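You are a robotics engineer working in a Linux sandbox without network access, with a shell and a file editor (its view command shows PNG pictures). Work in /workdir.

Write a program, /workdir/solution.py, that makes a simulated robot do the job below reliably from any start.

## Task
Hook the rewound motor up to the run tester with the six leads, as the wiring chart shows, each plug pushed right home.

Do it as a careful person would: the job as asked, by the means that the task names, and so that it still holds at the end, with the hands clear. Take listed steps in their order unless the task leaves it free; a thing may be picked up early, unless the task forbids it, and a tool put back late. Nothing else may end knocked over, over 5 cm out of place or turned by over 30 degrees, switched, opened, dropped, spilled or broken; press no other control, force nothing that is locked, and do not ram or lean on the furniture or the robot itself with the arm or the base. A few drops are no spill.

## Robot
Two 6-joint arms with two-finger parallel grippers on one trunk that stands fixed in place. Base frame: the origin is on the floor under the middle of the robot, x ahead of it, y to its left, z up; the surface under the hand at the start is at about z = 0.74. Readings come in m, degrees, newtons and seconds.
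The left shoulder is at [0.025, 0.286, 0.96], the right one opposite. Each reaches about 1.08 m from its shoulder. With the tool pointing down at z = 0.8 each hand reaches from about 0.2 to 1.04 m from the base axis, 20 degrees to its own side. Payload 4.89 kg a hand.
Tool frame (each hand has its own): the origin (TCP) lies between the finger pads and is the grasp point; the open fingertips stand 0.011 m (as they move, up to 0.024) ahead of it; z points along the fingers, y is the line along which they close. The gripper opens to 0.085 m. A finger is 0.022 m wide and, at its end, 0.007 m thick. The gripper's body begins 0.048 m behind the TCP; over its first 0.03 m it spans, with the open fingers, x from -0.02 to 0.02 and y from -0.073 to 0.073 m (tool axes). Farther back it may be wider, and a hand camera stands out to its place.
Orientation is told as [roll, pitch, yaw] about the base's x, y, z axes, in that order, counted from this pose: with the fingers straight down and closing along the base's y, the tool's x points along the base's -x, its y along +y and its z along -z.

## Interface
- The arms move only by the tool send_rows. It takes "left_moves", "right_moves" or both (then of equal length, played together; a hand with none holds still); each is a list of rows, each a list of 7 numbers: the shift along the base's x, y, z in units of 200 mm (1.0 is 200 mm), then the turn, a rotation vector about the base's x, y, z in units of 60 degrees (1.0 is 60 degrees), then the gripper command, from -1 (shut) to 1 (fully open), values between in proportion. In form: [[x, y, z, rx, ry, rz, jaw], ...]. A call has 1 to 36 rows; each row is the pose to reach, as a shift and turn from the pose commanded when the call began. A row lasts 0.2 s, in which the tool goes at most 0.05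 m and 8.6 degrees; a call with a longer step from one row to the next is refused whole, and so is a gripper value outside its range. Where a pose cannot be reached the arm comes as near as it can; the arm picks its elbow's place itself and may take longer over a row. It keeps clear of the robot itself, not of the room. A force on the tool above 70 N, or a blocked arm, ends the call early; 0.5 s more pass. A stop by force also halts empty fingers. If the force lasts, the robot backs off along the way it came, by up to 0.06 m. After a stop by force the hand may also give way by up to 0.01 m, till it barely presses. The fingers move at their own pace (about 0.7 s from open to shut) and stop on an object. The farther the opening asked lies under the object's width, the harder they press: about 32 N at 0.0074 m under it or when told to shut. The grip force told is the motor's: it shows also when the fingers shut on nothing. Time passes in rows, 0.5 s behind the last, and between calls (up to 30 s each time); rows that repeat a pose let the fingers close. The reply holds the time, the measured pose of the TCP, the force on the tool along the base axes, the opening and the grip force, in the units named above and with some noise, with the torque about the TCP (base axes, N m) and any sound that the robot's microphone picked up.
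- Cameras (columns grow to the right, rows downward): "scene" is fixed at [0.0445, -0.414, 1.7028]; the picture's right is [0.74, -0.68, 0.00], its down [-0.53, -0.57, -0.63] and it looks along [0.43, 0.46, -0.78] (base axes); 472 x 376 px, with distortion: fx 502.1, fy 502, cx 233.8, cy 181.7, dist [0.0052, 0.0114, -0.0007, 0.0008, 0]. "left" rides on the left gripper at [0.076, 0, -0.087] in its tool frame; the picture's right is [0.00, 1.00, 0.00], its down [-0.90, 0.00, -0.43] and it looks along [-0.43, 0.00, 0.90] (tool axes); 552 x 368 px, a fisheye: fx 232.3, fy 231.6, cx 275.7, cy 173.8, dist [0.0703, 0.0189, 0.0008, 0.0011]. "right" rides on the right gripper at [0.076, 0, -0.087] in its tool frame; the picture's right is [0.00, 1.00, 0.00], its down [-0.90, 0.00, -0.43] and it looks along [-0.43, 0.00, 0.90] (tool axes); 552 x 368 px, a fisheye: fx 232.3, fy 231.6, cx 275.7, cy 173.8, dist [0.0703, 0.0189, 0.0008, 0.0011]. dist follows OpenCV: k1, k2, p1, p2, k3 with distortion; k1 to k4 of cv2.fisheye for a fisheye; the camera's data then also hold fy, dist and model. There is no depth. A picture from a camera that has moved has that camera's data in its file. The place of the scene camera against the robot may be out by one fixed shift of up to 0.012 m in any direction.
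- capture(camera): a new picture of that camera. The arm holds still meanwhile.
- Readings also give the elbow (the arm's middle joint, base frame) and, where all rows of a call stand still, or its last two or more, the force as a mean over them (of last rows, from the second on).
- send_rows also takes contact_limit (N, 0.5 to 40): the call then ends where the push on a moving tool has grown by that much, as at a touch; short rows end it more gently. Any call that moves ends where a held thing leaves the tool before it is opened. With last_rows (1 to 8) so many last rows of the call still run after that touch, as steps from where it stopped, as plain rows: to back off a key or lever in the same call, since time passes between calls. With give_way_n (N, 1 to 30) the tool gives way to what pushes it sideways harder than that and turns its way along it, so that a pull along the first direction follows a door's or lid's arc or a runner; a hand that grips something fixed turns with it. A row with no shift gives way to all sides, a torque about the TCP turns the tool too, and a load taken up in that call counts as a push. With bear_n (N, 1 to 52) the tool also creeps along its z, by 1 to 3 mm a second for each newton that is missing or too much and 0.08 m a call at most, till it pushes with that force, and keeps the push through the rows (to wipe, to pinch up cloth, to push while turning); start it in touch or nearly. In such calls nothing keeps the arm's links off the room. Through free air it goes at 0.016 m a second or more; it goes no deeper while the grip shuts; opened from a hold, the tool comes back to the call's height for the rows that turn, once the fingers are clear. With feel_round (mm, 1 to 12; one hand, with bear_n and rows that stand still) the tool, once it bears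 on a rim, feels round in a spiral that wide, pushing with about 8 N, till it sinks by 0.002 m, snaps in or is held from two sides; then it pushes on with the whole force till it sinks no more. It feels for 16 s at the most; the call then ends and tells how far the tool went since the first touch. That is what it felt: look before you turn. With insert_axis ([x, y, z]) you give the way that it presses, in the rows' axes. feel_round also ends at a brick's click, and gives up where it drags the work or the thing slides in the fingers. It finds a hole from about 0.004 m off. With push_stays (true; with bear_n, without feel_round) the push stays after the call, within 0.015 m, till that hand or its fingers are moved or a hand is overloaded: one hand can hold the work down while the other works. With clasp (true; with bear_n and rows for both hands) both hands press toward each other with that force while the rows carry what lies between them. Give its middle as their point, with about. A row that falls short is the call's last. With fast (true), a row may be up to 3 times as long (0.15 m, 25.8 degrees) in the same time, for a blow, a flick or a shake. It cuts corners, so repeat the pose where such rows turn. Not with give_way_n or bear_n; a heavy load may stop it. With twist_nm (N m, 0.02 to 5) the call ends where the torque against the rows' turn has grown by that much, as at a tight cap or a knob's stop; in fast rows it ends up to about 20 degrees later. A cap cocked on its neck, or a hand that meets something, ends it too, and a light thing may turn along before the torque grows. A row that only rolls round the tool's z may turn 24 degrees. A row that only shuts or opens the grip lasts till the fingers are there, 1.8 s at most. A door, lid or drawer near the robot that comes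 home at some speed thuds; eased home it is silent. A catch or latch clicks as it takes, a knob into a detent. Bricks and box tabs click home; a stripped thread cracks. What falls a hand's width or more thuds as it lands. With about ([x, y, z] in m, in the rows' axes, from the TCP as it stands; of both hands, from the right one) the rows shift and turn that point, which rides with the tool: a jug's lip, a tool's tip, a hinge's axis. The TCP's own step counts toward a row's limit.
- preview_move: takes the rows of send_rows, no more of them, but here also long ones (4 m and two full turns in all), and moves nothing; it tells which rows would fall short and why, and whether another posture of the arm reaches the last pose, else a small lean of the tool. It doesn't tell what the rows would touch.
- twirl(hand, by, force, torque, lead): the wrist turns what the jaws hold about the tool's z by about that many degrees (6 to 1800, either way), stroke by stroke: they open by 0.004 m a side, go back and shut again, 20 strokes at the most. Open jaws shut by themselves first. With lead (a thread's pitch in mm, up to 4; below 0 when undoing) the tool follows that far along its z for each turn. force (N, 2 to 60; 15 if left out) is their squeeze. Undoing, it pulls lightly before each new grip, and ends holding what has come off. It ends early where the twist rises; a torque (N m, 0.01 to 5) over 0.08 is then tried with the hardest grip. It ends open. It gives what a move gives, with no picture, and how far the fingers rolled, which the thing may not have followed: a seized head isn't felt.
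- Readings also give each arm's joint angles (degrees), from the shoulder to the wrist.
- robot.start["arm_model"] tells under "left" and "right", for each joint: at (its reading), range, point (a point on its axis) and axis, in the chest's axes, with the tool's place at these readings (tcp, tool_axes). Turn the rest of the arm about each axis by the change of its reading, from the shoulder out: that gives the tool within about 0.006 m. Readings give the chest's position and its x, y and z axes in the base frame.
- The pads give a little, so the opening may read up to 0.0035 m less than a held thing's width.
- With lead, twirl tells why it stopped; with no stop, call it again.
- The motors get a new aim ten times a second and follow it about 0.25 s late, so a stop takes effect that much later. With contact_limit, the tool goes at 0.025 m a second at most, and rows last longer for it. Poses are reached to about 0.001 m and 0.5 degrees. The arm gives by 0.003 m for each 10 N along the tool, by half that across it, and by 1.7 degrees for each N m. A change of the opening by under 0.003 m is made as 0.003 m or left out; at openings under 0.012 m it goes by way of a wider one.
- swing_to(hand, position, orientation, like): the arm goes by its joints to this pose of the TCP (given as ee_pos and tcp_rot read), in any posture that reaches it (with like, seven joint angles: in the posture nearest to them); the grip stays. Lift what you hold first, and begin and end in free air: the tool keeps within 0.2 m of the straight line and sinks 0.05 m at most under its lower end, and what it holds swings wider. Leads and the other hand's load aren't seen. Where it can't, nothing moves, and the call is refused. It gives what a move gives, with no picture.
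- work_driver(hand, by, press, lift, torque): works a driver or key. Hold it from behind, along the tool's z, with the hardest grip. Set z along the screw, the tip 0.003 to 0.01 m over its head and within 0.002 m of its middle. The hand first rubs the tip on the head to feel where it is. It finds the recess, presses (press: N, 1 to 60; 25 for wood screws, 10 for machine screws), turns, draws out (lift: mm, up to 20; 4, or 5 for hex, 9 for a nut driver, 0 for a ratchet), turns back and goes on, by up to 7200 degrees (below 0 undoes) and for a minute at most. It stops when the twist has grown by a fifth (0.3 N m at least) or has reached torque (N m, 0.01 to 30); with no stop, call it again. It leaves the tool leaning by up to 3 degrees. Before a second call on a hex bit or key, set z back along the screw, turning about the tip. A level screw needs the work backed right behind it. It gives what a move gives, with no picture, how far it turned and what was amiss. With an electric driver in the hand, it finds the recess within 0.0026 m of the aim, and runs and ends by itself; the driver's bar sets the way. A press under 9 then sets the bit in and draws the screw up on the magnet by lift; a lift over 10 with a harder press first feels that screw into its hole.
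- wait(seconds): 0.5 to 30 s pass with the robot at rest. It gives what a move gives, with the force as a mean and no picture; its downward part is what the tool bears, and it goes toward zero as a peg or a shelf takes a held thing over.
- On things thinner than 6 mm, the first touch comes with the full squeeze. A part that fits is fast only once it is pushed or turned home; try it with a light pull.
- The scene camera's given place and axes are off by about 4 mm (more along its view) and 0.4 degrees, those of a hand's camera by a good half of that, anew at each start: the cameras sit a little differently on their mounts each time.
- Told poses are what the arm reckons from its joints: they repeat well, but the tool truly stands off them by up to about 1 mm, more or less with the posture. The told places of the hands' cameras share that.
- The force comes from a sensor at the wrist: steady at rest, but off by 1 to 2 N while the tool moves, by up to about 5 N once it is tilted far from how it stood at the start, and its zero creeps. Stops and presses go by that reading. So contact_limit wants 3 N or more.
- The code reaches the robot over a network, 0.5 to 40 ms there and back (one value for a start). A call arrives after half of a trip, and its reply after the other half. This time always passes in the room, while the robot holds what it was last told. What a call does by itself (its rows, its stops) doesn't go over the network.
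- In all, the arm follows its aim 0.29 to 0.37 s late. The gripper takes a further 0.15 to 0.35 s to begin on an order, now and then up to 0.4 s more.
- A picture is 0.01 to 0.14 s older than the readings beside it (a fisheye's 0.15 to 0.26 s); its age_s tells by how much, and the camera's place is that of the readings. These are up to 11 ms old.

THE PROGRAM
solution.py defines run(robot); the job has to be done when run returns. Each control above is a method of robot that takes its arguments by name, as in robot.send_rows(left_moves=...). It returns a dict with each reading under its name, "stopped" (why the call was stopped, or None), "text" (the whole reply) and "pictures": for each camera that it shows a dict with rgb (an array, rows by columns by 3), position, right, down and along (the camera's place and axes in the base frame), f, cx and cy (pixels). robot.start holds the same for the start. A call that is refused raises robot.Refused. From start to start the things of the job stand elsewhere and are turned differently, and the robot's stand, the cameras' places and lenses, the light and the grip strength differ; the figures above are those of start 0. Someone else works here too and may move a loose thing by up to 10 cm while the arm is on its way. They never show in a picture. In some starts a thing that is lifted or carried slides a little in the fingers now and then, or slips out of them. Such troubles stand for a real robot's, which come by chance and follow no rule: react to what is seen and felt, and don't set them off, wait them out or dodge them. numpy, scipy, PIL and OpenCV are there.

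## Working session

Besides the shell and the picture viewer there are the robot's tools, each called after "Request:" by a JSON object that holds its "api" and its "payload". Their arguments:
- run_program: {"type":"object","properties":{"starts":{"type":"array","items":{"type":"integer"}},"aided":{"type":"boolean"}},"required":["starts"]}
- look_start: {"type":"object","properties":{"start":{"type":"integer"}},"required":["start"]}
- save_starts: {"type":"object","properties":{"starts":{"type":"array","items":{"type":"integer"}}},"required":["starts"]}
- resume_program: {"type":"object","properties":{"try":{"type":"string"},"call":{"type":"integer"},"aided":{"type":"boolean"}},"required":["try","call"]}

Start 0 reads:
t: 0.0
left_ee_pos: [0.538, 0.157, 1.0632]
left_tcp_rot: [0.0, 0.0, 0.0]
left_ft_force: [0.0, 0.0, 0.0]
left_moment: [0.0, 0.0, 0.0]
left_opening: 0.0852
left_finger_force: 0.1
left_joint angles: [14.6, 6.0, 0.0, 95.4, 101.4, 90.0, 14.6]
left_elbow: [0.101, 0.4021, 1.383]
right_ee_pos: [0.539, -0.3055, 1.0613]
right_tcp_rot: [0.0, 0.0, 0.1]
right_ft_force: [0.0, 0.0, 0.0]
right_moment: [0.0, 0.0, 0.0]
right_opening: 0.0852
right_finger_force: 0.0
right_joint angles: [-2.3, -1.3, 0.0, 103.3, 102.0, 90.0, -2.4]
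right_elbow: [0.051, -0.4128, 1.385]
chest position: [-0.0002, -0.0001, 0.9598]
chest axes: [[1.0, 0.0, 0.0], [0.0, 1.0, 0.0], [0.0, 0.0, 1.0]]
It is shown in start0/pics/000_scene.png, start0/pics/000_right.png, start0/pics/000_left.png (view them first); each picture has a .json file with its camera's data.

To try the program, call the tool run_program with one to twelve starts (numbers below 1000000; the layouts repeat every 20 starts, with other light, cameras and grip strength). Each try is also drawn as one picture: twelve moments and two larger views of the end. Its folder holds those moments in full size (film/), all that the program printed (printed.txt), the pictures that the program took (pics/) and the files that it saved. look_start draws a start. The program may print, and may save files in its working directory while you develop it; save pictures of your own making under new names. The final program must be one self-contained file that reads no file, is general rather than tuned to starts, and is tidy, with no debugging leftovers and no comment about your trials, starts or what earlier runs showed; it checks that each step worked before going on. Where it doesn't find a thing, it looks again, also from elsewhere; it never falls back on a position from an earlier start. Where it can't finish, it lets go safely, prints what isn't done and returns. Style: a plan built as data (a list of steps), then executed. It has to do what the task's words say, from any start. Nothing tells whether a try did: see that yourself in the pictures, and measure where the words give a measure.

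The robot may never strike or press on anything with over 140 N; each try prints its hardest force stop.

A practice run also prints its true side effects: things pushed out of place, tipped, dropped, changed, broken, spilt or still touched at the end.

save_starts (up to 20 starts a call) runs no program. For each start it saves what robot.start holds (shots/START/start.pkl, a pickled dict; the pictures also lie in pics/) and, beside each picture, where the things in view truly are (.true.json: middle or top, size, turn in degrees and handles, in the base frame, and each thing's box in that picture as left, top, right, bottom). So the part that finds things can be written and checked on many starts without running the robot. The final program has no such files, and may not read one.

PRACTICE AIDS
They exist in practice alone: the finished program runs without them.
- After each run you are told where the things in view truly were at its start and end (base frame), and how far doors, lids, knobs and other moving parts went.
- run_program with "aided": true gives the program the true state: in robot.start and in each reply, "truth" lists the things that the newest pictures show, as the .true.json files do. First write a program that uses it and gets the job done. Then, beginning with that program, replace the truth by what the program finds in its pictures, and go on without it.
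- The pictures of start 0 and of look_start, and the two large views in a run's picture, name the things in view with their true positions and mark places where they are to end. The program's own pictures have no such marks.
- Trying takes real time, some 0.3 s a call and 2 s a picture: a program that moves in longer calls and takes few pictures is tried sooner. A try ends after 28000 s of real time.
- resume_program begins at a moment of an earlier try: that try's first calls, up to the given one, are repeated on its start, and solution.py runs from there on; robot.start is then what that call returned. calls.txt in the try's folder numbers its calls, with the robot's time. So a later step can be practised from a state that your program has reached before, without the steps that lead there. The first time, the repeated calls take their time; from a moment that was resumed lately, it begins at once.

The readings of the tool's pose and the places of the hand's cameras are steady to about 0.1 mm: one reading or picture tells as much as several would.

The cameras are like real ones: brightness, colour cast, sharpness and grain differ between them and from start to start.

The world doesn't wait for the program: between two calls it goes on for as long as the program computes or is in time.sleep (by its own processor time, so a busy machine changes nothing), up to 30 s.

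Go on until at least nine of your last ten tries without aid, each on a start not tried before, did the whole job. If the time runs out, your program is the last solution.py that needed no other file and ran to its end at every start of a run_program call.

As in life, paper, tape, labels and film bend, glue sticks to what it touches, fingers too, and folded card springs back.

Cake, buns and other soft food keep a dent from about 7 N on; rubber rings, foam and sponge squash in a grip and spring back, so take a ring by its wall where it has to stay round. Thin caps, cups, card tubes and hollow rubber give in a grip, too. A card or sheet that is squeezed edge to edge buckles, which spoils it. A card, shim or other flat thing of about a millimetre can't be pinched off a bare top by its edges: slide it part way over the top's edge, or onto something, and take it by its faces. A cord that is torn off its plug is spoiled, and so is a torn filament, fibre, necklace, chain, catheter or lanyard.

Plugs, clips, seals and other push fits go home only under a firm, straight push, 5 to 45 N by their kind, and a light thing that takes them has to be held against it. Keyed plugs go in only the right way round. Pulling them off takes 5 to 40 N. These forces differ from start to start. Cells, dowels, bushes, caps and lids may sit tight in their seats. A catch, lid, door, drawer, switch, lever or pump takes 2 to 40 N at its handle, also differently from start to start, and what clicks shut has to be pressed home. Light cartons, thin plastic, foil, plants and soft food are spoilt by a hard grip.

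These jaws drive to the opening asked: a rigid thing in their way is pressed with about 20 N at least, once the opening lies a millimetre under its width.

```bash
cd /workdir; ls -laR . | head -60; cat start0/pics/*.json; nproc; free -g
```

```text
.:
total 16
drwxr-xr-x  4 agent agent 4096 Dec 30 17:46 .
drwxr-xr-x 22 root  root  4096 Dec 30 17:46 ..
drwxr-xr-x  2 agent agent 4096 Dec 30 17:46 pics
drwxr-xr-x  3 agent agent 4096 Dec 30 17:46 start0

./pics:
total 8
drwxr-xr-x 2 agent agent 4096 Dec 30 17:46 .
drwxr-xr-x 4 agent agent 4096 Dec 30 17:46 ..

./start0:
total 12
drwxr-xr-x 3 agent agent 4096 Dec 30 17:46 .
drwxr-xr-x 4 agent agent 4096 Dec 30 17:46 ..
drwxr-xr-x 2 agent agent 4096 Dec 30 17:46 pics

./start0/pics:
total 908
drwxr-xr-x 2 agent agent   4096 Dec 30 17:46 .
drwxr-xr-x 3 agent agent   4096 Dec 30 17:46 ..
-rw-r--r-- 1 agent agent    270 Jan  1  1970 000_left.json
-rw-r--r-- 1 agent agent 289690 Jan  1  1970 000_left.png
-rw-r--r-- 1 agent agent    270 Jan  1  1970 000_right.json
-rw-r--r-- 1 agent agent 345055 Jan  1  1970 000_right.png
-rw-r--r-- 1 agent agent    274 Jan  1  1970 000_scene.json
-rw-r--r-- 1 agent agent 266301 Jan  1  1970 000_scene.png
{"position": [0.4615, 0.1572, 1.1495], "right": [0.0001, 1.0, 0.0001], "down": [0.9023, -0.0001, 0.4312], "along": [0.4312, 0.0001, -0.9023], "f": 232.3, "cx": 275.7, "cy": 173.8, "fy": 231.6, "dist": [0.0703, 0.0189, 0.0008, 0.0011], "model": "fisheye", "age_s": 0.237}{"position": [0.4621, -0.3063, 1.1472], "right": [-0.0012, 1.0, 0.0005], "down": [0.9026, 0.0009, 0.4306], "along": [0.4306, 0.001, -0.9026], "f": 232.3, "cx": 275.7, "cy": 173.8, "fy": 231.6, "dist": [0.0703, 0.0189, 0.0008, 0.0011], "model": "fisheye", "age_s": 0.195}{"position": [0.0445, -0.414, 1.7028], "right": [0.7369, -0.676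, 0.0], "down": [-0.5255, -0.5729, -0.629], "along": [0.4252, 0.4635, -0.7774], "f": 502.1, "cx": 233.8, "cy": 181.7, "fy": 502.0, "dist": [0.0052, 0.0114, -0.0007, 0.0008, 0], "model": "radial", "age_s": 0.051}2
               total        used        free      shared  buff/cache   available
Mem:               3           0           3           0           0           3
Swap:              0           0           0
```

View /workdir/start0/pics/000_scene.png

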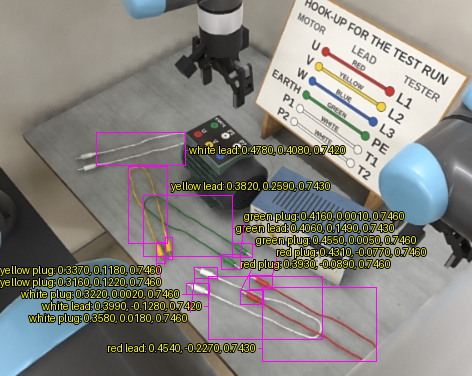

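View /workdir/start0/pics/000_right.png

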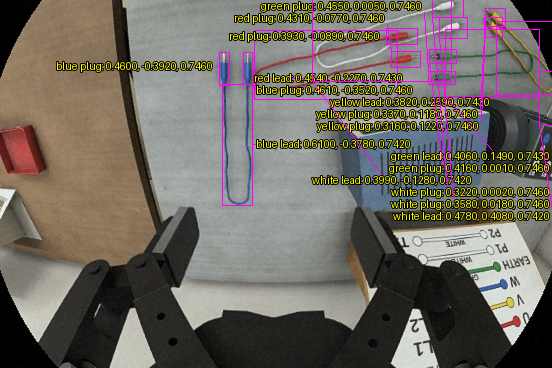

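View /workdir/start0/pics/000_left.png

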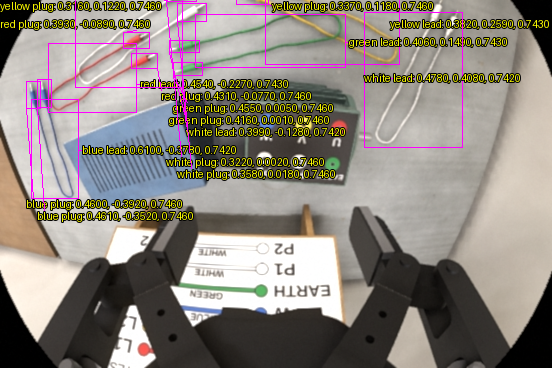

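Request:
{"api": "save_starts", "payload": {"starts": [0,1,2,3,4,5,6,7,8,9,10,11,12,13,14,15,16,17,18,19]}}

```text
shots/0: start.pkl, pics/000_scene.true.json, pics/000_right.true.json, pics/000_left.true.json
shots/1: start.pkl, pics/000_scene.true.json, pics/000_right.true.json, pics/000_left.true.json
shots/2: start.pkl, pics/000_scene.true.json, pics/000_right.true.json, pics/000_left.true.json
shots/3: start.pkl, pics/000_scene.true.json, pics/000_right.true.json, pics/000_left.true.json
shots/4: start.pkl, pics/000_scene.true.json, pics/000_right.true.json, pics/000_left.true.json
shots/5: start.pkl, pics/000_scene.true.json, pics/000_right.true.json, pics/000_left.true.json
shots/6: start.pkl, pics/000_scene.true.json, pics/000_right.true.json, pics/000_left.true.json
shots/7: start.pkl, pics/000_scene.true.json, pics/000_right.true.json, pics/000_left.true.json
shots/8: start.pkl, pics/000_scene.true.json, pics/000_right.true.json, pics/000_left.true.json
shots/9: start.pkl, pics/000_scene.true.json, pics/000_right.true.json, pics/000_left.true.json
shots/10: start.pkl, pics/000_scene.true.json, pics/000_right.true.json, pics/000_left.true.json
shots/11: start.pkl, pics/000_scene.true.json, pics/000_right.true.json, pics/000_left.true.json
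shots/12: start.pkl, pics/000_scene.true.json, pics/000_right.true.json, pics/000_left.true.json
shots/13: start.pkl, pics/000_scene.true.json, pics/000_right.true.json, pics/000_left.true.json
shots/14: start.pkl, pics/000_scene.true.json, pics/000_right.true.json, pics/000_left.true.json
shots/15: start.pkl, pics/000_scene.true.json, pics/000_right.true.json, pics/000_left.true.json
shots/16: start.pkl, pics/000_scene.true.json, pics/000_right.true.json, pics/000_left.true.json
shots/17: start.pkl, pics/000_scene.true.json, pics/000_right.true.json, pics/000_left.true.json
shots/18: start.pkl, pics/000_scene.true.json, pics/000_right.true.json, pics/000_left.true.json
shots/19: start.pkl, pics/000_scene.true.json, pics/000_right.true.json, pics/000_left.true.json
```

```bash
cd /workdir; ls -la shots/0 shots/0/pics; cat shots/0/pics/000_scene.true.json; echo; cat shots/0/pics/000_left.true.json; python3 -c "
import pickle
d=pickle.load(open('shots/0/start.pkl','rb'))
for k,v in d.items():
    if k=='pictures':
        for c,p in v.items(): print(c,{a:(b if a!='rgb' else b.shape) for a,b in p.items()})
    else: print(k,v)
"; python3 -V; python3 -c "import cv2,scipy,numpy;print(cv2.__version__,scipy.__version__,numpy.__version__)"; pip list 2>/dev/null
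```

```text
shots/0:
total 1728
drwxr-xr-x  3 agent agent    4096 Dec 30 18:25 .
drwxr-xr-x 22 agent agent    4096 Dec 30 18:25 ..
drwxr-xr-x  2 agent agent    4096 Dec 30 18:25 pics
-rw-r--r--  1 agent agent 1756128 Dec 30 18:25 start.pkl

shots/0/pics:
total 872
drwxr-xr-x 2 agent agent   4096 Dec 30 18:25 .
drwxr-xr-x 3 agent agent   4096 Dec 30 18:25 ..
-rw-r--r-- 1 agent agent    270 Jan  1  1970 000_left.json
-rw-r--r-- 1 agent agent 269324 Jan  1  1970 000_left.png
-rw-r--r-- 1 agent agent   2957 Jan  1  1970 000_left.true.json
-rw-r--r-- 1 agent agent    270 Jan  1  1970 000_right.json
-rw-r--r-- 1 agent agent 334770 Jan  1  1970 000_right.png
-rw-r--r-- 1 agent agent   2960 Jan  1  1970 000_right.true.json
-rw-r--r-- 1 agent agent    274 Jan  1  1970 000_scene.json
-rw-r--r-- 1 agent agent 252139 Jan  1  1970 000_scene.png
-rw-r--r-- 1 agent agent   2902 Jan  1  1970 000_scene.true.json
{"time_s": 0.0, "things": [{"name": "red lead", "centre": [0.454, -0.227, 0.743], "corners": [[0.4, -0.114, 0.746], [0.473, -0.339, 0.742], [0.5, -0.33, 0.742], [0.438, -0.102, 0.746]], "top_z": 0.746, "box": [262, 287, 376, 361]}, {"name": "red plug", "centre": [0.393, -0.089, 0.746], "size": [0.012, 0.012, 0.054], "yaw": 16.0, "tilt": 90, "foot_top_z": [0.74, 0.752], "box": [240, 290, 263, 304]}, {"name": "red plug", "centre": [0.431, -0.077, 0.746], "size": [0.012, 0.012, 0.054], "yaw": -165.0, "tilt": 90, "foot_top_z": [0.74, 0.752], "box": [249, 275, 272, 289]}, {"name": "yellow lead", "centre": [0.382, 0.259, 0.743], "corners": [[0.324, 0.146, 0.746], [0.349, 0.142, 0.747], [0.436, 0.357, 0.742], [0.406, 0.368, 0.742]], "top_z": 0.747, "box": [128, 166, 167, 243]}, {"name": "yellow plug", "centre": [0.337, 0.118, 0.746], "size": [0.012, 0.012, 0.054], "yaw": 34.0, "tilt":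 88, "foot_top_z": [0.739, 0.753], "box": [165, 237, 172, 259]}, {"name": "yellow plug", "centre": [0.316, 0.122, 0.746], "size": [0.012, 0.012, 0.054], "yaw": 164.0, "tilt": 90, "foot_top_z": [0.74, 0.752], "box": [156, 242, 165, 263]}, {"name": "blue lead", "centre": [0.61, -0.378, 0.742], "corners": [[0.486, -0.393, 0.746], [0.718, -0.401, 0.742], [0.722, -0.369, 0.742], [0.487, -0.353, 0.746]], "top_z": 0.746}, {"name": "blue plug", "centre": [0.46, -0.392, 0.746], "size": [0.012, 0.012, 0.054], "yaw": -93.0, "tilt": 90, "foot_top_z": [0.74, 0.752]}, {"name": "blue plug", "centre": [0.461, -0.352, 0.746], "size": [0.012, 0.012, 0.054], "yaw": 89.0, "tilt": 90, "foot_top_z": [0.74, 0.752]}, {"name": "green lead", "centre": [0.406, 0.149, 0.743], "corners": [[0.37, 0.257, 0.743], [0.412, 0.026, 0.746], [0.45, 0.03, 0.746], [0.398, 0.262, 0.746]], "top_z": 0.746, "box": [143, 195, 232, 256]}, {"name": "green plug", "centre": [0.455, 0.005, 0.746], "size": [0.012, 0.012, 0.054], "yaw": 10.0, "tilt": 90, "foot_top_z": [0.739, 0.753], "box": [232, 243, 252, 257]}, {"name": "green plug", "centre": [0.416, 0.001, 0.746], "size": [0.012, 0.012, 0.054], "yaw": 9.0, "tilt": 90, "foot_top_z": [0.739, 0.753], "box": [221, 254, 240, 269]}, {"name": "white lead", "centre": [0.399, -0.128, 0.742], "corners": [[0.332, -0.022, 0.746], [0.426, -0.236, 0.742], [0.456, -0.224, 0.742], [0.368, -0.006, 0.746]], "top_z": 0.746, "box": [208, 276, 322, 339]}, {"name": "white plug", "centre": [0.322, 0.002, 0.746], "size": [0.012, 0.012, 0.054], "yaw": -157.0, "tilt": 90, "foot_top_z": [0.74, 0.752], "box": [186, 283, 209, 294]}, {"name": "white plug", "centre": [0.358, 0.018, 0.746], "size": [0.012, 0.012, 0.054], "yaw": 25.0, "tilt": 90, "foot_top_z": [0.74, 0.752], "box": [194, 267, 217, 278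]}, {"name": "white lead", "centre": [0.478, 0.408, 0.742], "corners": [[0.356, 0.435, 0.746], [0.578, 0.352, 0.742], [0.588, 0.379, 0.742], [0.371, 0.472, 0.746]], "top_z": 0.746, "box": [96, 132, 185, 165]}]}
{"time_s": 0.0, "things": [{"name": "red lead", "centre": [0.454, -0.227, 0.743], "corners": [[0.4, -0.114, 0.746], [0.473, -0.339, 0.742], [0.5, -0.33, 0.742], [0.438, -0.102, 0.746]], "top_z": 0.746, "box": [48, 43, 136, 112]}, {"name": "red plug", "centre": [0.393, -0.089, 0.746], "size": [0.012, 0.012, 0.054], "yaw": 16.0, "tilt": 90, "foot_top_z": [0.74, 0.752], "box": [123, 32, 149, 48]}, {"name": "red plug", "centre": [0.431, -0.077, 0.746], "size": [0.012, 0.012, 0.054], "yaw": -165.0, "tilt": 90, "foot_top_z": [0.74, 0.752], "box": [131, 53, 157, 68]}, {"name": "yellow lead", "centre": [0.382, 0.259, 0.743], "corners": [[0.324, 0.146, 0.746], [0.349, 0.142, 0.747], [0.436, 0.357, 0.742], [0.406, 0.368, 0.742]], "top_z": 0.747, "box": [265, -14, 399, 64]}, {"name": "yellow plug", "centre": [0.337, 0.118, 0.746], "size": [0.012, 0.012, 0.054], "yaw": 34.0, "tilt": 88, "foot_top_z": [0.739, 0.753], "box": [236, -14, 268, 4]}, {"name": "yellow plug", "centre": [0.316, 0.122, 0.746], "size": [0.012, 0.012, 0.054], "yaw": 164.0, "tilt": 90, "foot_top_z": [0.74, 0.752], "box": [237, -24, 270, -10]}, {"name": "blue lead", "centre": [0.61, -0.378, 0.742], "corners": [[0.486, -0.393, 0.746], [0.718, -0.401, 0.742], [0.722, -0.369, 0.742], [0.487, -0.353, 0.746]], "top_z": 0.746, "box": [31, 99, 78, 198]}, {"name": "blue plug", "centre": [0.46, -0.392, 0.746], "size": [0.012, 0.012, 0.054], "yaw": -93.0, "tilt": 90, "foot_top_z": [0.74, 0.752], "box": [26, 81, 40, 108]}, {"name": "blue plug", "centre": [0.461, -0.352, 0.746], "size": [0.012, 0.012, 0.054], "yaw": 89.0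, "tilt": 90, "foot_top_z": [0.74, 0.752], "box": [37, 79, 51, 107]}, {"name": "green lead", "centre": [0.406, 0.149, 0.743], "corners": [[0.37, 0.257, 0.743], [0.412, 0.026, 0.746], [0.45, 0.03, 0.746], [0.398, 0.262, 0.746]], "top_z": 0.746, "box": [195, 14, 345, 67]}, {"name": "green plug", "centre": [0.455, 0.005, 0.746], "size": [0.012, 0.012, 0.054], "yaw": 10.0, "tilt": 90, "foot_top_z": [0.739, 0.753], "box": [173, 62, 202, 75]}, {"name": "green plug", "centre": [0.416, 0.001, 0.746], "size": [0.012, 0.012, 0.054], "yaw": 9.0, "tilt": 90, "foot_top_z": [0.739, 0.753], "box": [169, 40, 199, 52]}, {"name": "white lead", "centre": [0.399, -0.128, 0.742], "corners": [[0.332, -0.022, 0.746], [0.426, -0.236, 0.742], [0.456, -0.224, 0.742], [0.368, -0.006, 0.746]], "top_z": 0.746, "box": [75, -3, 182, 87]}, {"name": "white plug", "centre": [0.322, 0.002, 0.746], "size": [0.012, 0.012, 0.054], "yaw": -157.0, "tilt": 90, "foot_top_z": [0.74, 0.752], "box": [166, -17, 196, 1]}, {"name": "white plug", "centre": [0.358, 0.018, 0.746], "size": [0.012, 0.012, 0.054], "yaw": 25.0, "tilt": 90, "foot_top_z": [0.74, 0.752], "box": [177, 3, 206, 21]}, {"name": "white lead", "centre": [0.478, 0.408, 0.742], "corners": [[0.356, 0.435, 0.746], [0.578, 0.352, 0.742], [0.588, 0.379, 0.742], [0.371, 0.472, 0.746]], "top_z": 0.746, "box": [364, 12, 462, 147]}]}stopped None
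text t: 0.0
left_ee_pos: [0.538, 0.157, 1.0632]
left_tcp_rot: [0.0, 0.0, 0.0]
left_ft_force: [0.0, 0.0, 0.0]
left_moment: [0.0, 0.0, 0.0]
left_opening: 0.0852
left_finger_force: 0.1
left_joint angles: [14.6, 6.0, 0.0, 95.4, 101.4, 90.0, 14.6]
left_elbow: [0.101, 0.4021, 1.383]
right_ee_pos: [0.539, -0.3055, 1.0613]
right_tcp_rot: [0.0, 0.0, 0.1]
right_ft_force: [0.0, 0.0, 0.0]
right_moment: [0.0, 0.0, 0.0]
right_opening: 0.0852
right_finger_force: 0.0
right_joint angles: [-2.3, -1.3, 0.0, 103.3, 102.0, 90.0, -2.4]
right_elbow: [0.051, -0.4128, 1.385]
chest position: [-0.0002, -0.0001, 0.9598]
chest axes: [[1.0, 0.0, 0.0], [0.0, 1.0, 0.0], [0.0, 0.0, 1.0]]
t 0.0
left_ee_pos [0.538, 0.157, 1.0632]
left_tcp_rot [0.0, 0.0, 0.0]
left_ft_force [0.0, 0.0, 0.0]
left_moment [0.0, 0.0, 0.0]
left_opening 0.0852
left_finger_force 0.1
left_joint angles [14.6, 6.0, 0.0, 95.4, 101.4, 90.0, 14.6]
left_elbow [0.101, 0.4021, 1.383]
right_ee_pos [0.539, -0.3055, 1.0613]
right_tcp_rot [0.0, 0.0, 0.1]
right_ft_force [0.0, 0.0, 0.0]
right_moment [0.0, 0.0, 0.0]
right_opening 0.0852
right_finger_force 0.0
right_joint angles [-2.3, -1.3, 0.0, 103.3, 102.0, 90.0, -2.4]
right_elbow [0.051, -0.4128, 1.385]
chest position [-0.0002, -0.0001, 0.9598]
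chest axes [[1.0, 0.0, 0.0], [0.0, 1.0, 0.0], [0.0, 0.0, 1.0]]
scene {'position': array([ 0.0445, -0.414 ,  1.7028]), 'right': array([ 0.7369, -0.676 ,  0.    ]), 'down': array([-0.5255, -0.5729, -0.629 ]), 'along': array([ 0.4252,  0.4635, -0.7774]), 'f': 502.1, 'cx': 233.8, 'cy': 181.7, 'fy': 502.0, 'dist': array([ 0.0052,  0.0114, -0.0007,  0.0008,  0.    ]), 'model': 'radial', 'age_s': 0.051, 'rgb': (376, 472, 3)}
right {'position': array([ 0.4621, -0.3063,  1.1472]), 'right': array([-1.2e-03,  1.0e+00,  5.0e-04]), 'down': array([9.026e-01, 9.000e-04, 4.306e-01]), 'along': array([ 0.4306,  0.001 , -0.9026]), 'f': 232.3, 'cx': 275.7, 'cy': 173.8, 'fy': 231.6, 'dist': array([0.0703, 0.0189, 0.0008, 0.0011]), 'model': 'fisheye', 'age_s': 0.195, 'rgb': (368, 552, 3)}
left {'position': array([0.4615, 0.1572, 1.1495]), 'right': array([1.e-04, 1.e+00, 1.e-04]), 'down': array([ 9.023e-01, -1.000e-04,  4.312e-01]), 'along': array([ 4.312e-01,  1.000e-04, -9.023e-01]), 'f': 232.3, 'cx': 275.7, 'cy': 173.8, 'fy': 231.6, 'dist': array([0.0703, 0.0189, 0.0008, 0.0011]), 'model': 'fisheye', 'age_s': 0.237, 'rgb': (368, 552, 3)}
arm_model {'left': {'at': [14.6, 6.02, 0.0, 95.37, 101.41, 89.98, 14.6], 'range': [[-170.0, 170.0], [-95.0, 112.0], [0.0, 0.0], [2.0, 164.0], [-66.0, 273.0], [-170.0, 170.0], [-175.0, 175.0]], 'point': [[0.06, 0.42, 0.0], [0.0252, 0.2865, 0.0], [0.0252, 0.2865, 0.0], [0.1014, 0.402, 0.4227], [0.4733, 0.3051, 0.3452], [0.4413, 0.1822, 0.3452], [0.538, 0.157, 0.2452]], 'axis': [[0.0, 0.0, -1.0], [0.252, 0.9677, 0.0], [0.0, 0.0, 0.0], [0.252, 0.9677, 0.0], [-0.252, -0.9677, 0.0], [0.9677, -0.252, 0.0002], [-0.0001, 0.0004, 1.0]], 'slides': [False, False, False, False, False, False, False], 'tcp': [0.538, 0.1569, 0.1032], 'tool_axes': [[-1.0, 0.0, -0.0001], [0.0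, 1.0, -0.0004], [0.0001, -0.0004, -1.0]]}, 'right': {'at': [-2.34, -1.28, 0.0, 103.27, 101.97, 90.02, -2.39], 'range': [[-170.0, 170.0], [-95.0, 112.0], [0.0, 0.0], [2.0, 164.0], [-66.0, 273.0], [-170.0, 170.0], [-175.0, 175.0]], 'point': [[0.06, -0.42, 0.0], [0.0656, -0.2821, 0.0], [0.0656, -0.2821, 0.0], [0.0508, -0.4126, 0.4249], [0.434, -0.4283, 0.3434], [0.4391, -0.3014, 0.3434], [0.539, -0.3055, 0.2434]], 'axis': [[0.0, 0.0, 1.0], [0.0408, 0.9992, 0.0], [0.0, 0.0, 0.0], [0.0408, 0.9992, 0.0], [-0.0408, -0.9992, 0.0], [-0.9992, 0.0408, 0.0005], [-0.0005, -0.0003, -1.0]], 'slides': [False, False, False, False, False, False, False], 'tcp': [0.5389, -0.3056, 0.1013], 'tool_axes': [[-1.0, -0.0009, 0.0005], [-0.0009, 1.0, -0.0003], [-0.0005, -0.0003, -1.0]]}}
Python 3.13.15
4.12.0 1.16.1 2.3.5
```

```bash
cd /workdir; mkdir -p tmp; python3 -c "
import pickle,numpy as np,cv2
for g in range(4):
  ims=[]
  for s in range(g*6,min(20,g*6+6)):
    d=pickle.load(open(f'shots/{s}/start.pkl','rb'))
    im=d['pictures']['scene']['rgb'][:,:,::-1].copy()
    print(s,im.shape,d['pictures']['left']['rgb'].shape, d['pictures']['scene']['position'],d['left_ee_pos'],d['right_ee_pos'],d['pictures']['left']['f'],d['pictures']['right']['f'],d['pictures']['left'].get('model'))
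    im=cv2.resize(im,(660,526),interpolation=cv2.INTER_CUBIC)
    cv2.putText(im,str(s),(5,25),0,1,(0,0,255),2)
    ims.append(im)
  while len(ims)<6: ims.append(ims[0]*0)
  cv2.imwrite(f'tmp/sc{g}.png',np.vstack([np.hstack(ims[:3]),np.hstack(ims[3:])]))
"
```

```text
0 (376, 472, 3) (368, 552, 3) [ 0.0445 -0.414   1.7028] [0.538, 0.157, 1.0632] [0.539, -0.3055, 1.0613] 232.3 232.3 fisheye
1 (376, 472, 3) (368, 552, 3) [ 0.3416 -0.736   1.5244] [0.6161, 0.1437, 1.0411] [0.4894, -0.2718, 1.111] 232.3 232.3 fisheye
2 (376, 472, 3) (368, 552, 3) [ 0.2456 -0.1606  1.8259] [0.5506, 0.1063, 1.046] [0.5166, -0.3696, 1.0645] 232.3 232.3 fisheye
3 (376, 472, 3) (368, 552, 3) [ 0.2787 -0.1795  1.875 ] [0.5496, 0.1111, 1.1011] [0.5949, -0.4325, 1.0605] 232.3 232.3 fisheye
4 (376, 472, 3) (368, 552, 3) [0.1416 0.0641 1.832 ] [0.4833, 0.2828, 1.13] [0.5238, -0.1991, 1.0547] 232.3 232.3 fisheye
5 (376, 472, 3) (368, 552, 3) [ 0.0529 -0.8338  1.1625] [0.5541, 0.0836, 1.1007] [0.4869, -0.4057, 1.115] 232.3 232.3 fisheye
6 (376, 472, 3) (368, 552, 3) [ 0.2034 -0.0807  2.2105] [0.5538, 0.0848, 1.0739] [0.5197, -0.3354, 1.1141] 232.3 232.3 fisheye
7 (376, 472, 3) (368, 552, 3) [ 0.0454 -0.7748  1.3147] [0.5354, 0.1674, 1.1213] [0.5798, -0.4236, 1.115] 232.3 232.3 fisheye
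8 (376, 472, 3) (368, 552, 3) [0.1922 0.1136 1.8587] [0.6227, 0.2022, 1.0455] [0.5559, -0.305, 1.1047] 232.3 232.3 fisheye
9 (376, 472, 3) (368, 552, 3) [-0.0107 -0.6459  1.3916] [0.5253, 0.1949, 1.1096] [0.491, -0.2704, 1.1426] 232.3 232.3 fisheye
10 (376, 472, 3) (368, 552, 3) [-0.061  -0.5702  1.3479] [0.5401, 0.1507, 1.1032] [0.5608, -0.2408, 1.0661] 232.3 232.3 fisheye
11 (376, 472, 3) (368, 552, 3) [ 0.3025 -0.691   1.4067] [0.6177, 0.245, 1.0595] [0.5261, -0.1934, 1.1351] 232.3 232.3 fisheye
12 (376, 472, 3) (368, 552, 3) [ 0.2259 -0.7025  1.3151] [0.5005, 0.2516, 1.1177] [0.6305, -0.2905, 1.0412] 232.3 232.3 fisheye
13 (376, 472, 3) (368, 552, 3) [ 0.2342 -0.1805  1.8991] [0.5124, 0.2271, 1.0533] [0.6156, -0.3271, 1.1326] 232.3 232.3 fisheye
14 (376, 472, 3) (368, 552, 3) [ 0.1314 -0.9074  1.1377] [0.4667, 0.086, 1.1403] [0.6, -0.3455, 1.0814] 232.3 232.3 fisheye
15 (376, 472, 3) (368, 552, 3) [ 0.1938 -0.1344  1.8425] [0.5414, 0.145, 1.1437] [0.546, -0.3554, 1.0726] 232.3 232.3 fisheye
16 (376, 472, 3) (368, 552, 3) [ 0.2542 -0.0048  1.9316] [0.5524, 0.0931, 1.1191] [0.6635, -0.4048, 1.102] 232.3 232.3 fisheye
17 (376, 472, 3) (368, 552, 3) [ 0.2989 -0.1693  1.9066] [0.5443, 0.1348, 1.0457] [0.5595, -0.4165, 1.0591] 232.3 232.3 fisheye
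18 (376, 472, 3) (368, 552, 3) [ 0.1818 -0.066   1.8577] [0.6837, 0.2531, 1.0445] [0.5753, -0.3054, 1.1116] 232.3 232.3 fisheye
19 (376, 472, 3) (368, 552, 3) [ 0.0973 -0.4685  1.6379] [0.5496, 0.1111, 1.146] [0.575, -0.475, 1.1265] 232.3 232.3 fisheye
```

View /workdir/tmp/sc0.png

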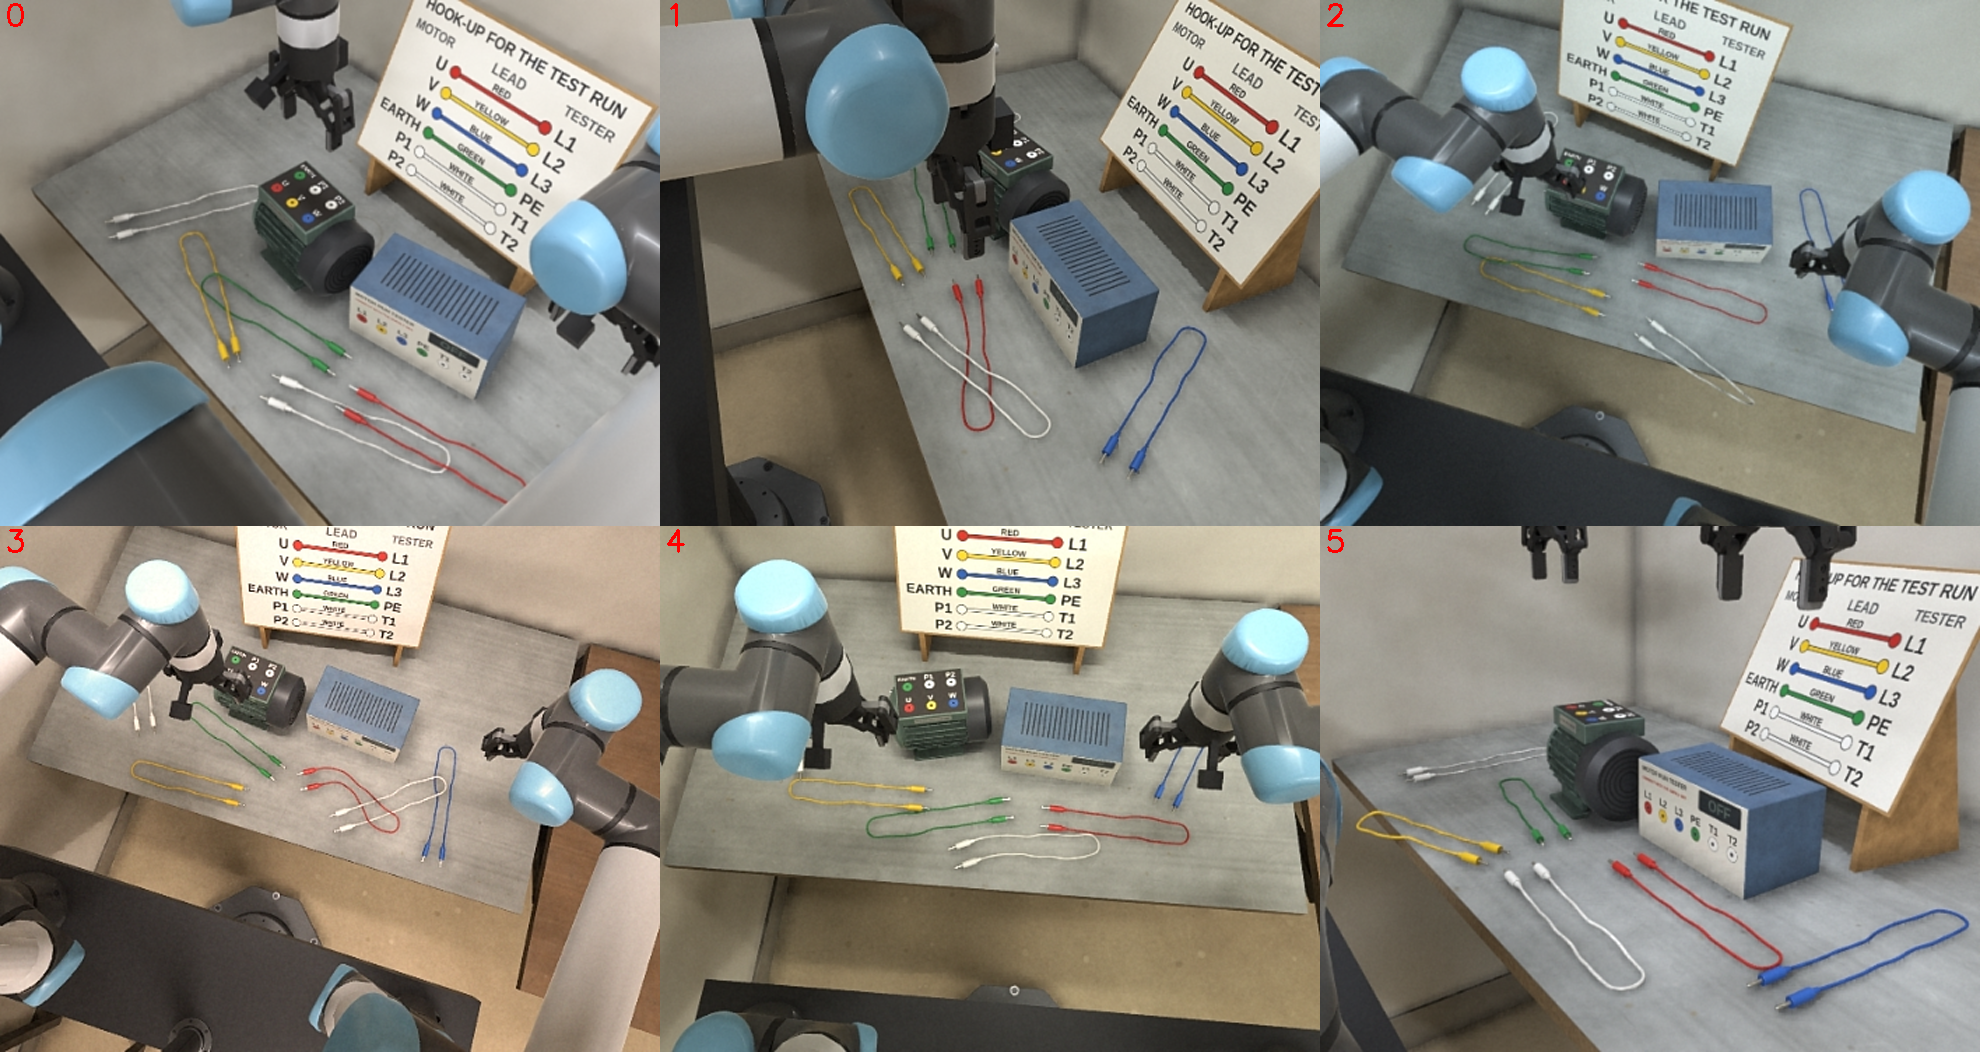

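View /workdir/tmp/sc1.png

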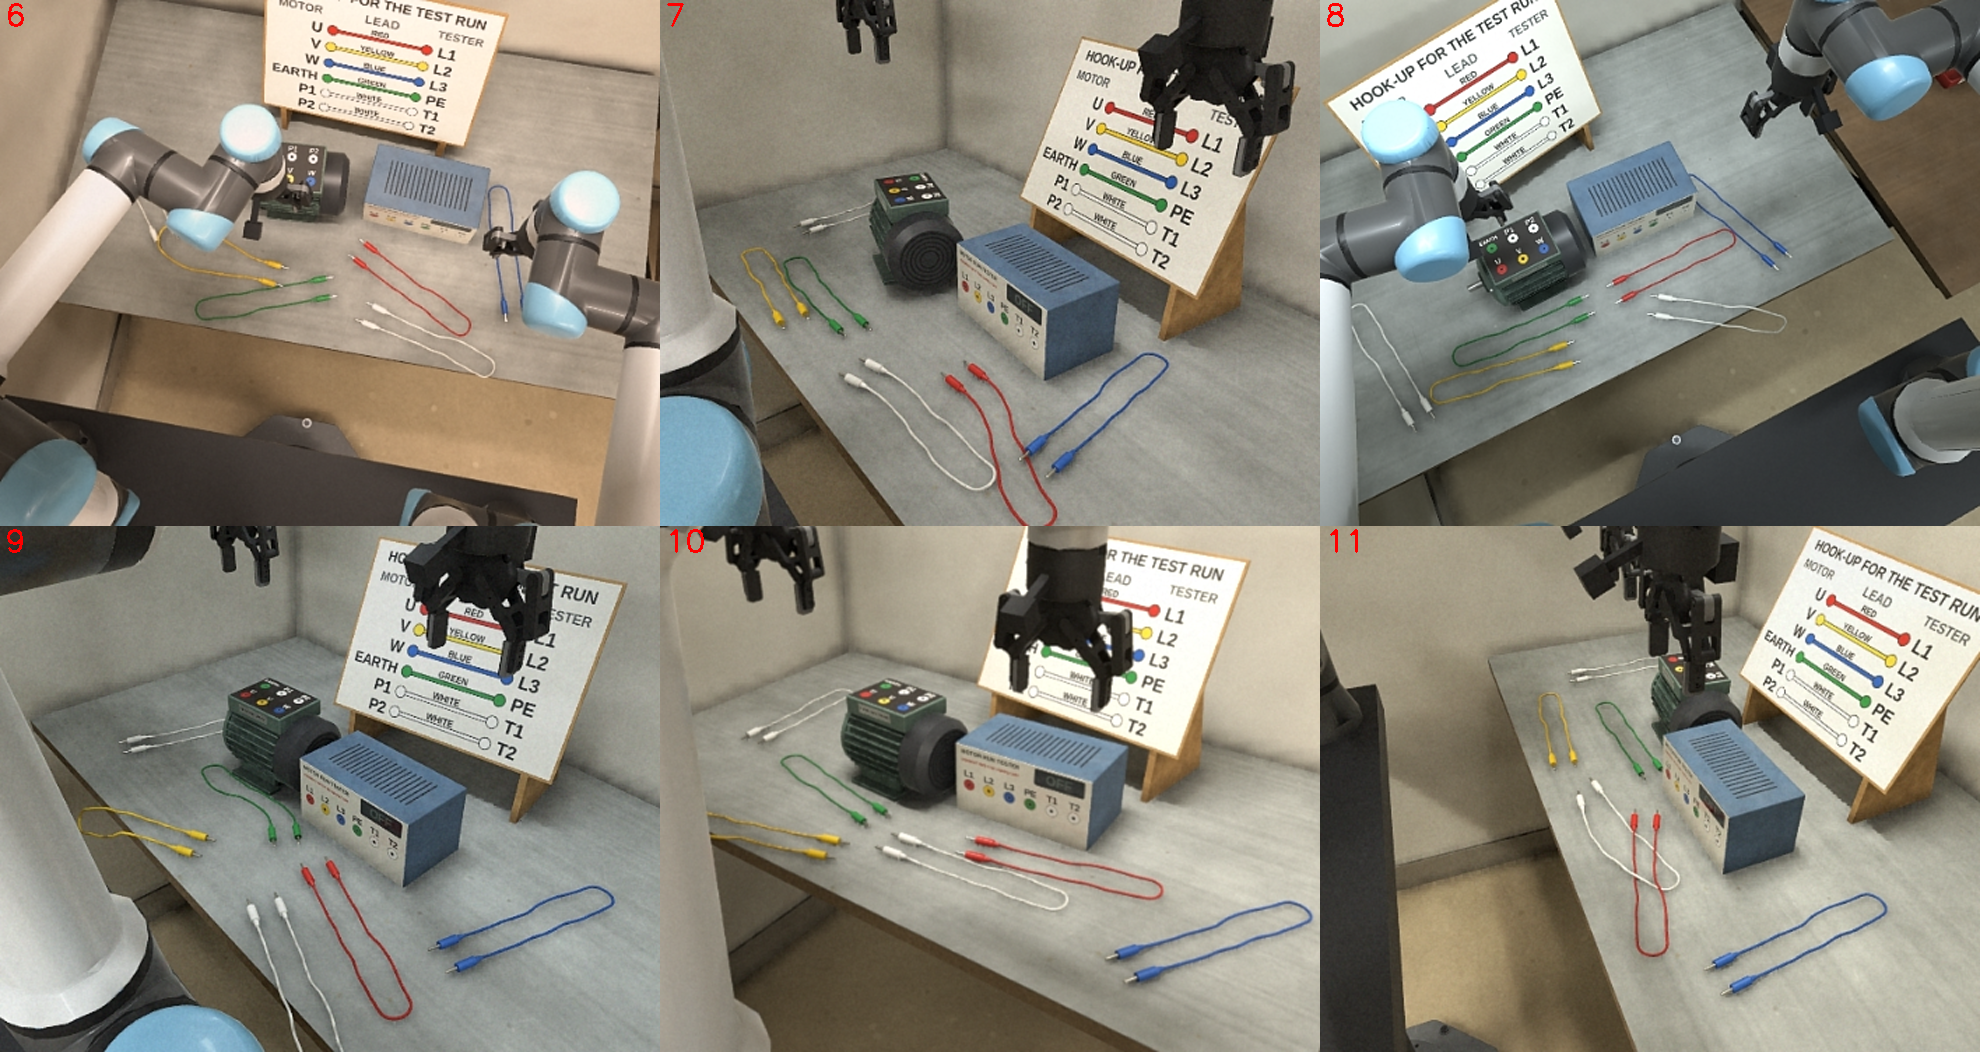

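View /workdir/tmp/sc2.png

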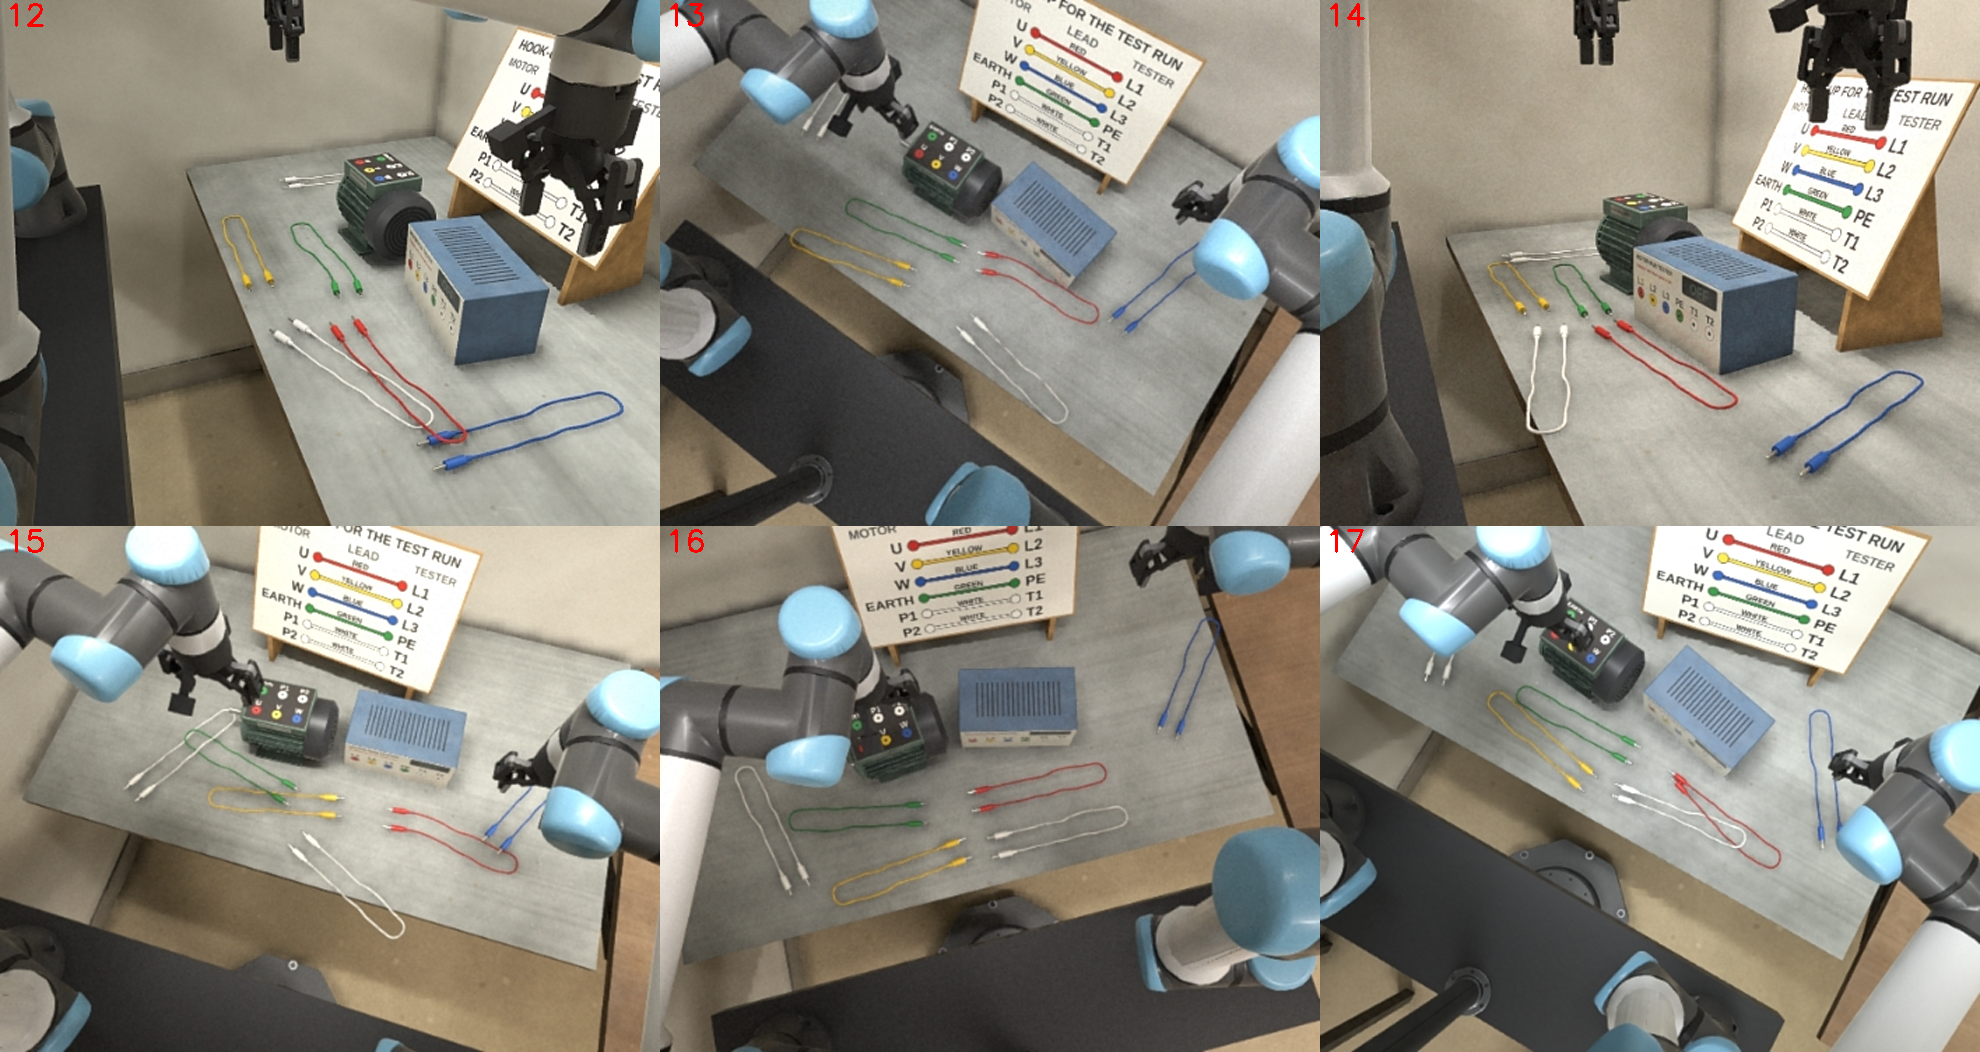

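```bash
cd /workdir; cat > tmp/tr.py <<'E'
import json,numpy as np,cv2
names=set()
W=[]
for s in range(20):
    T={}
    for c in ['scene','left','right']:
        for t in json.load(open(f'shots/{s}/pics/000_{c}.true.json'))['things']:
            names.add(t['name'])
            T[(t['name'],tuple(t.get('centre',[])))]=t
    print(s,[(k[0][:3],k[1][:2]) for k in T if 'plug' in k[0]].__len__(), [ (t['name'],t['centre'],t['tilt']) for t in T.values() if 'plug' in t['name'] and (abs(t['tilt']-90)>3 or abs(t['centre'][2]-.746)>.001)])
    im=np.full((400,620,3),150,np.uint8)
    col=dict(red=(0,0,255),yellow=(0,255,255),blue=(255,0,0),green=(0,160,0),white=(255,255,255))
    P=lambda p:(int(310-p[1]*500),int(400-(p[0]-.1)*500))
    for x in (.3,.5,.7): cv2.line(im,P((x,-1)),P((x,1)),(120,120,120))
    for y in (-.4,-.2,0,.2,.4): cv2.line(im,P((0,y)),P((1,y)),(120,120,120))
    for t in T.values():
        c=col[t['name'].split()[0]]
        if 'corners' in t: cv2.polylines(im,[np.array([P(p) for p in t['corners']])],True,c)
        else: cv2.circle(im,P(t['centre']),4,c,-1)
    cv2.putText(im,str(s),(5,25),0,1,(0,0,0),2)
    W.append(cv2.resize(im,(496,320),interpolation=cv2.INTER_AREA))
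print(names)
cv2.imwrite('tmp/lay.png',np.vstack([np.hstack(W[i*4:i*4+4]) for i in range(5)]))
E
python3 tmp/tr.py
```

```text
0 10 []
1 10 []
2 10 []
3 10 []
4 10 []
5 10 []
6 10 []
7 10 []
8 10 []
9 10 []
10 10 []
11 10 []
12 10 []
13 10 []
14 10 []
15 10 []
16 10 []
17 10 []
18 10 []
19 10 []
{'red lead', 'blue lead', 'yellow plug', 'white lead', 'red plug', 'blue plug', 'green lead', 'green plug', 'white plug', 'yellow lead'}
```

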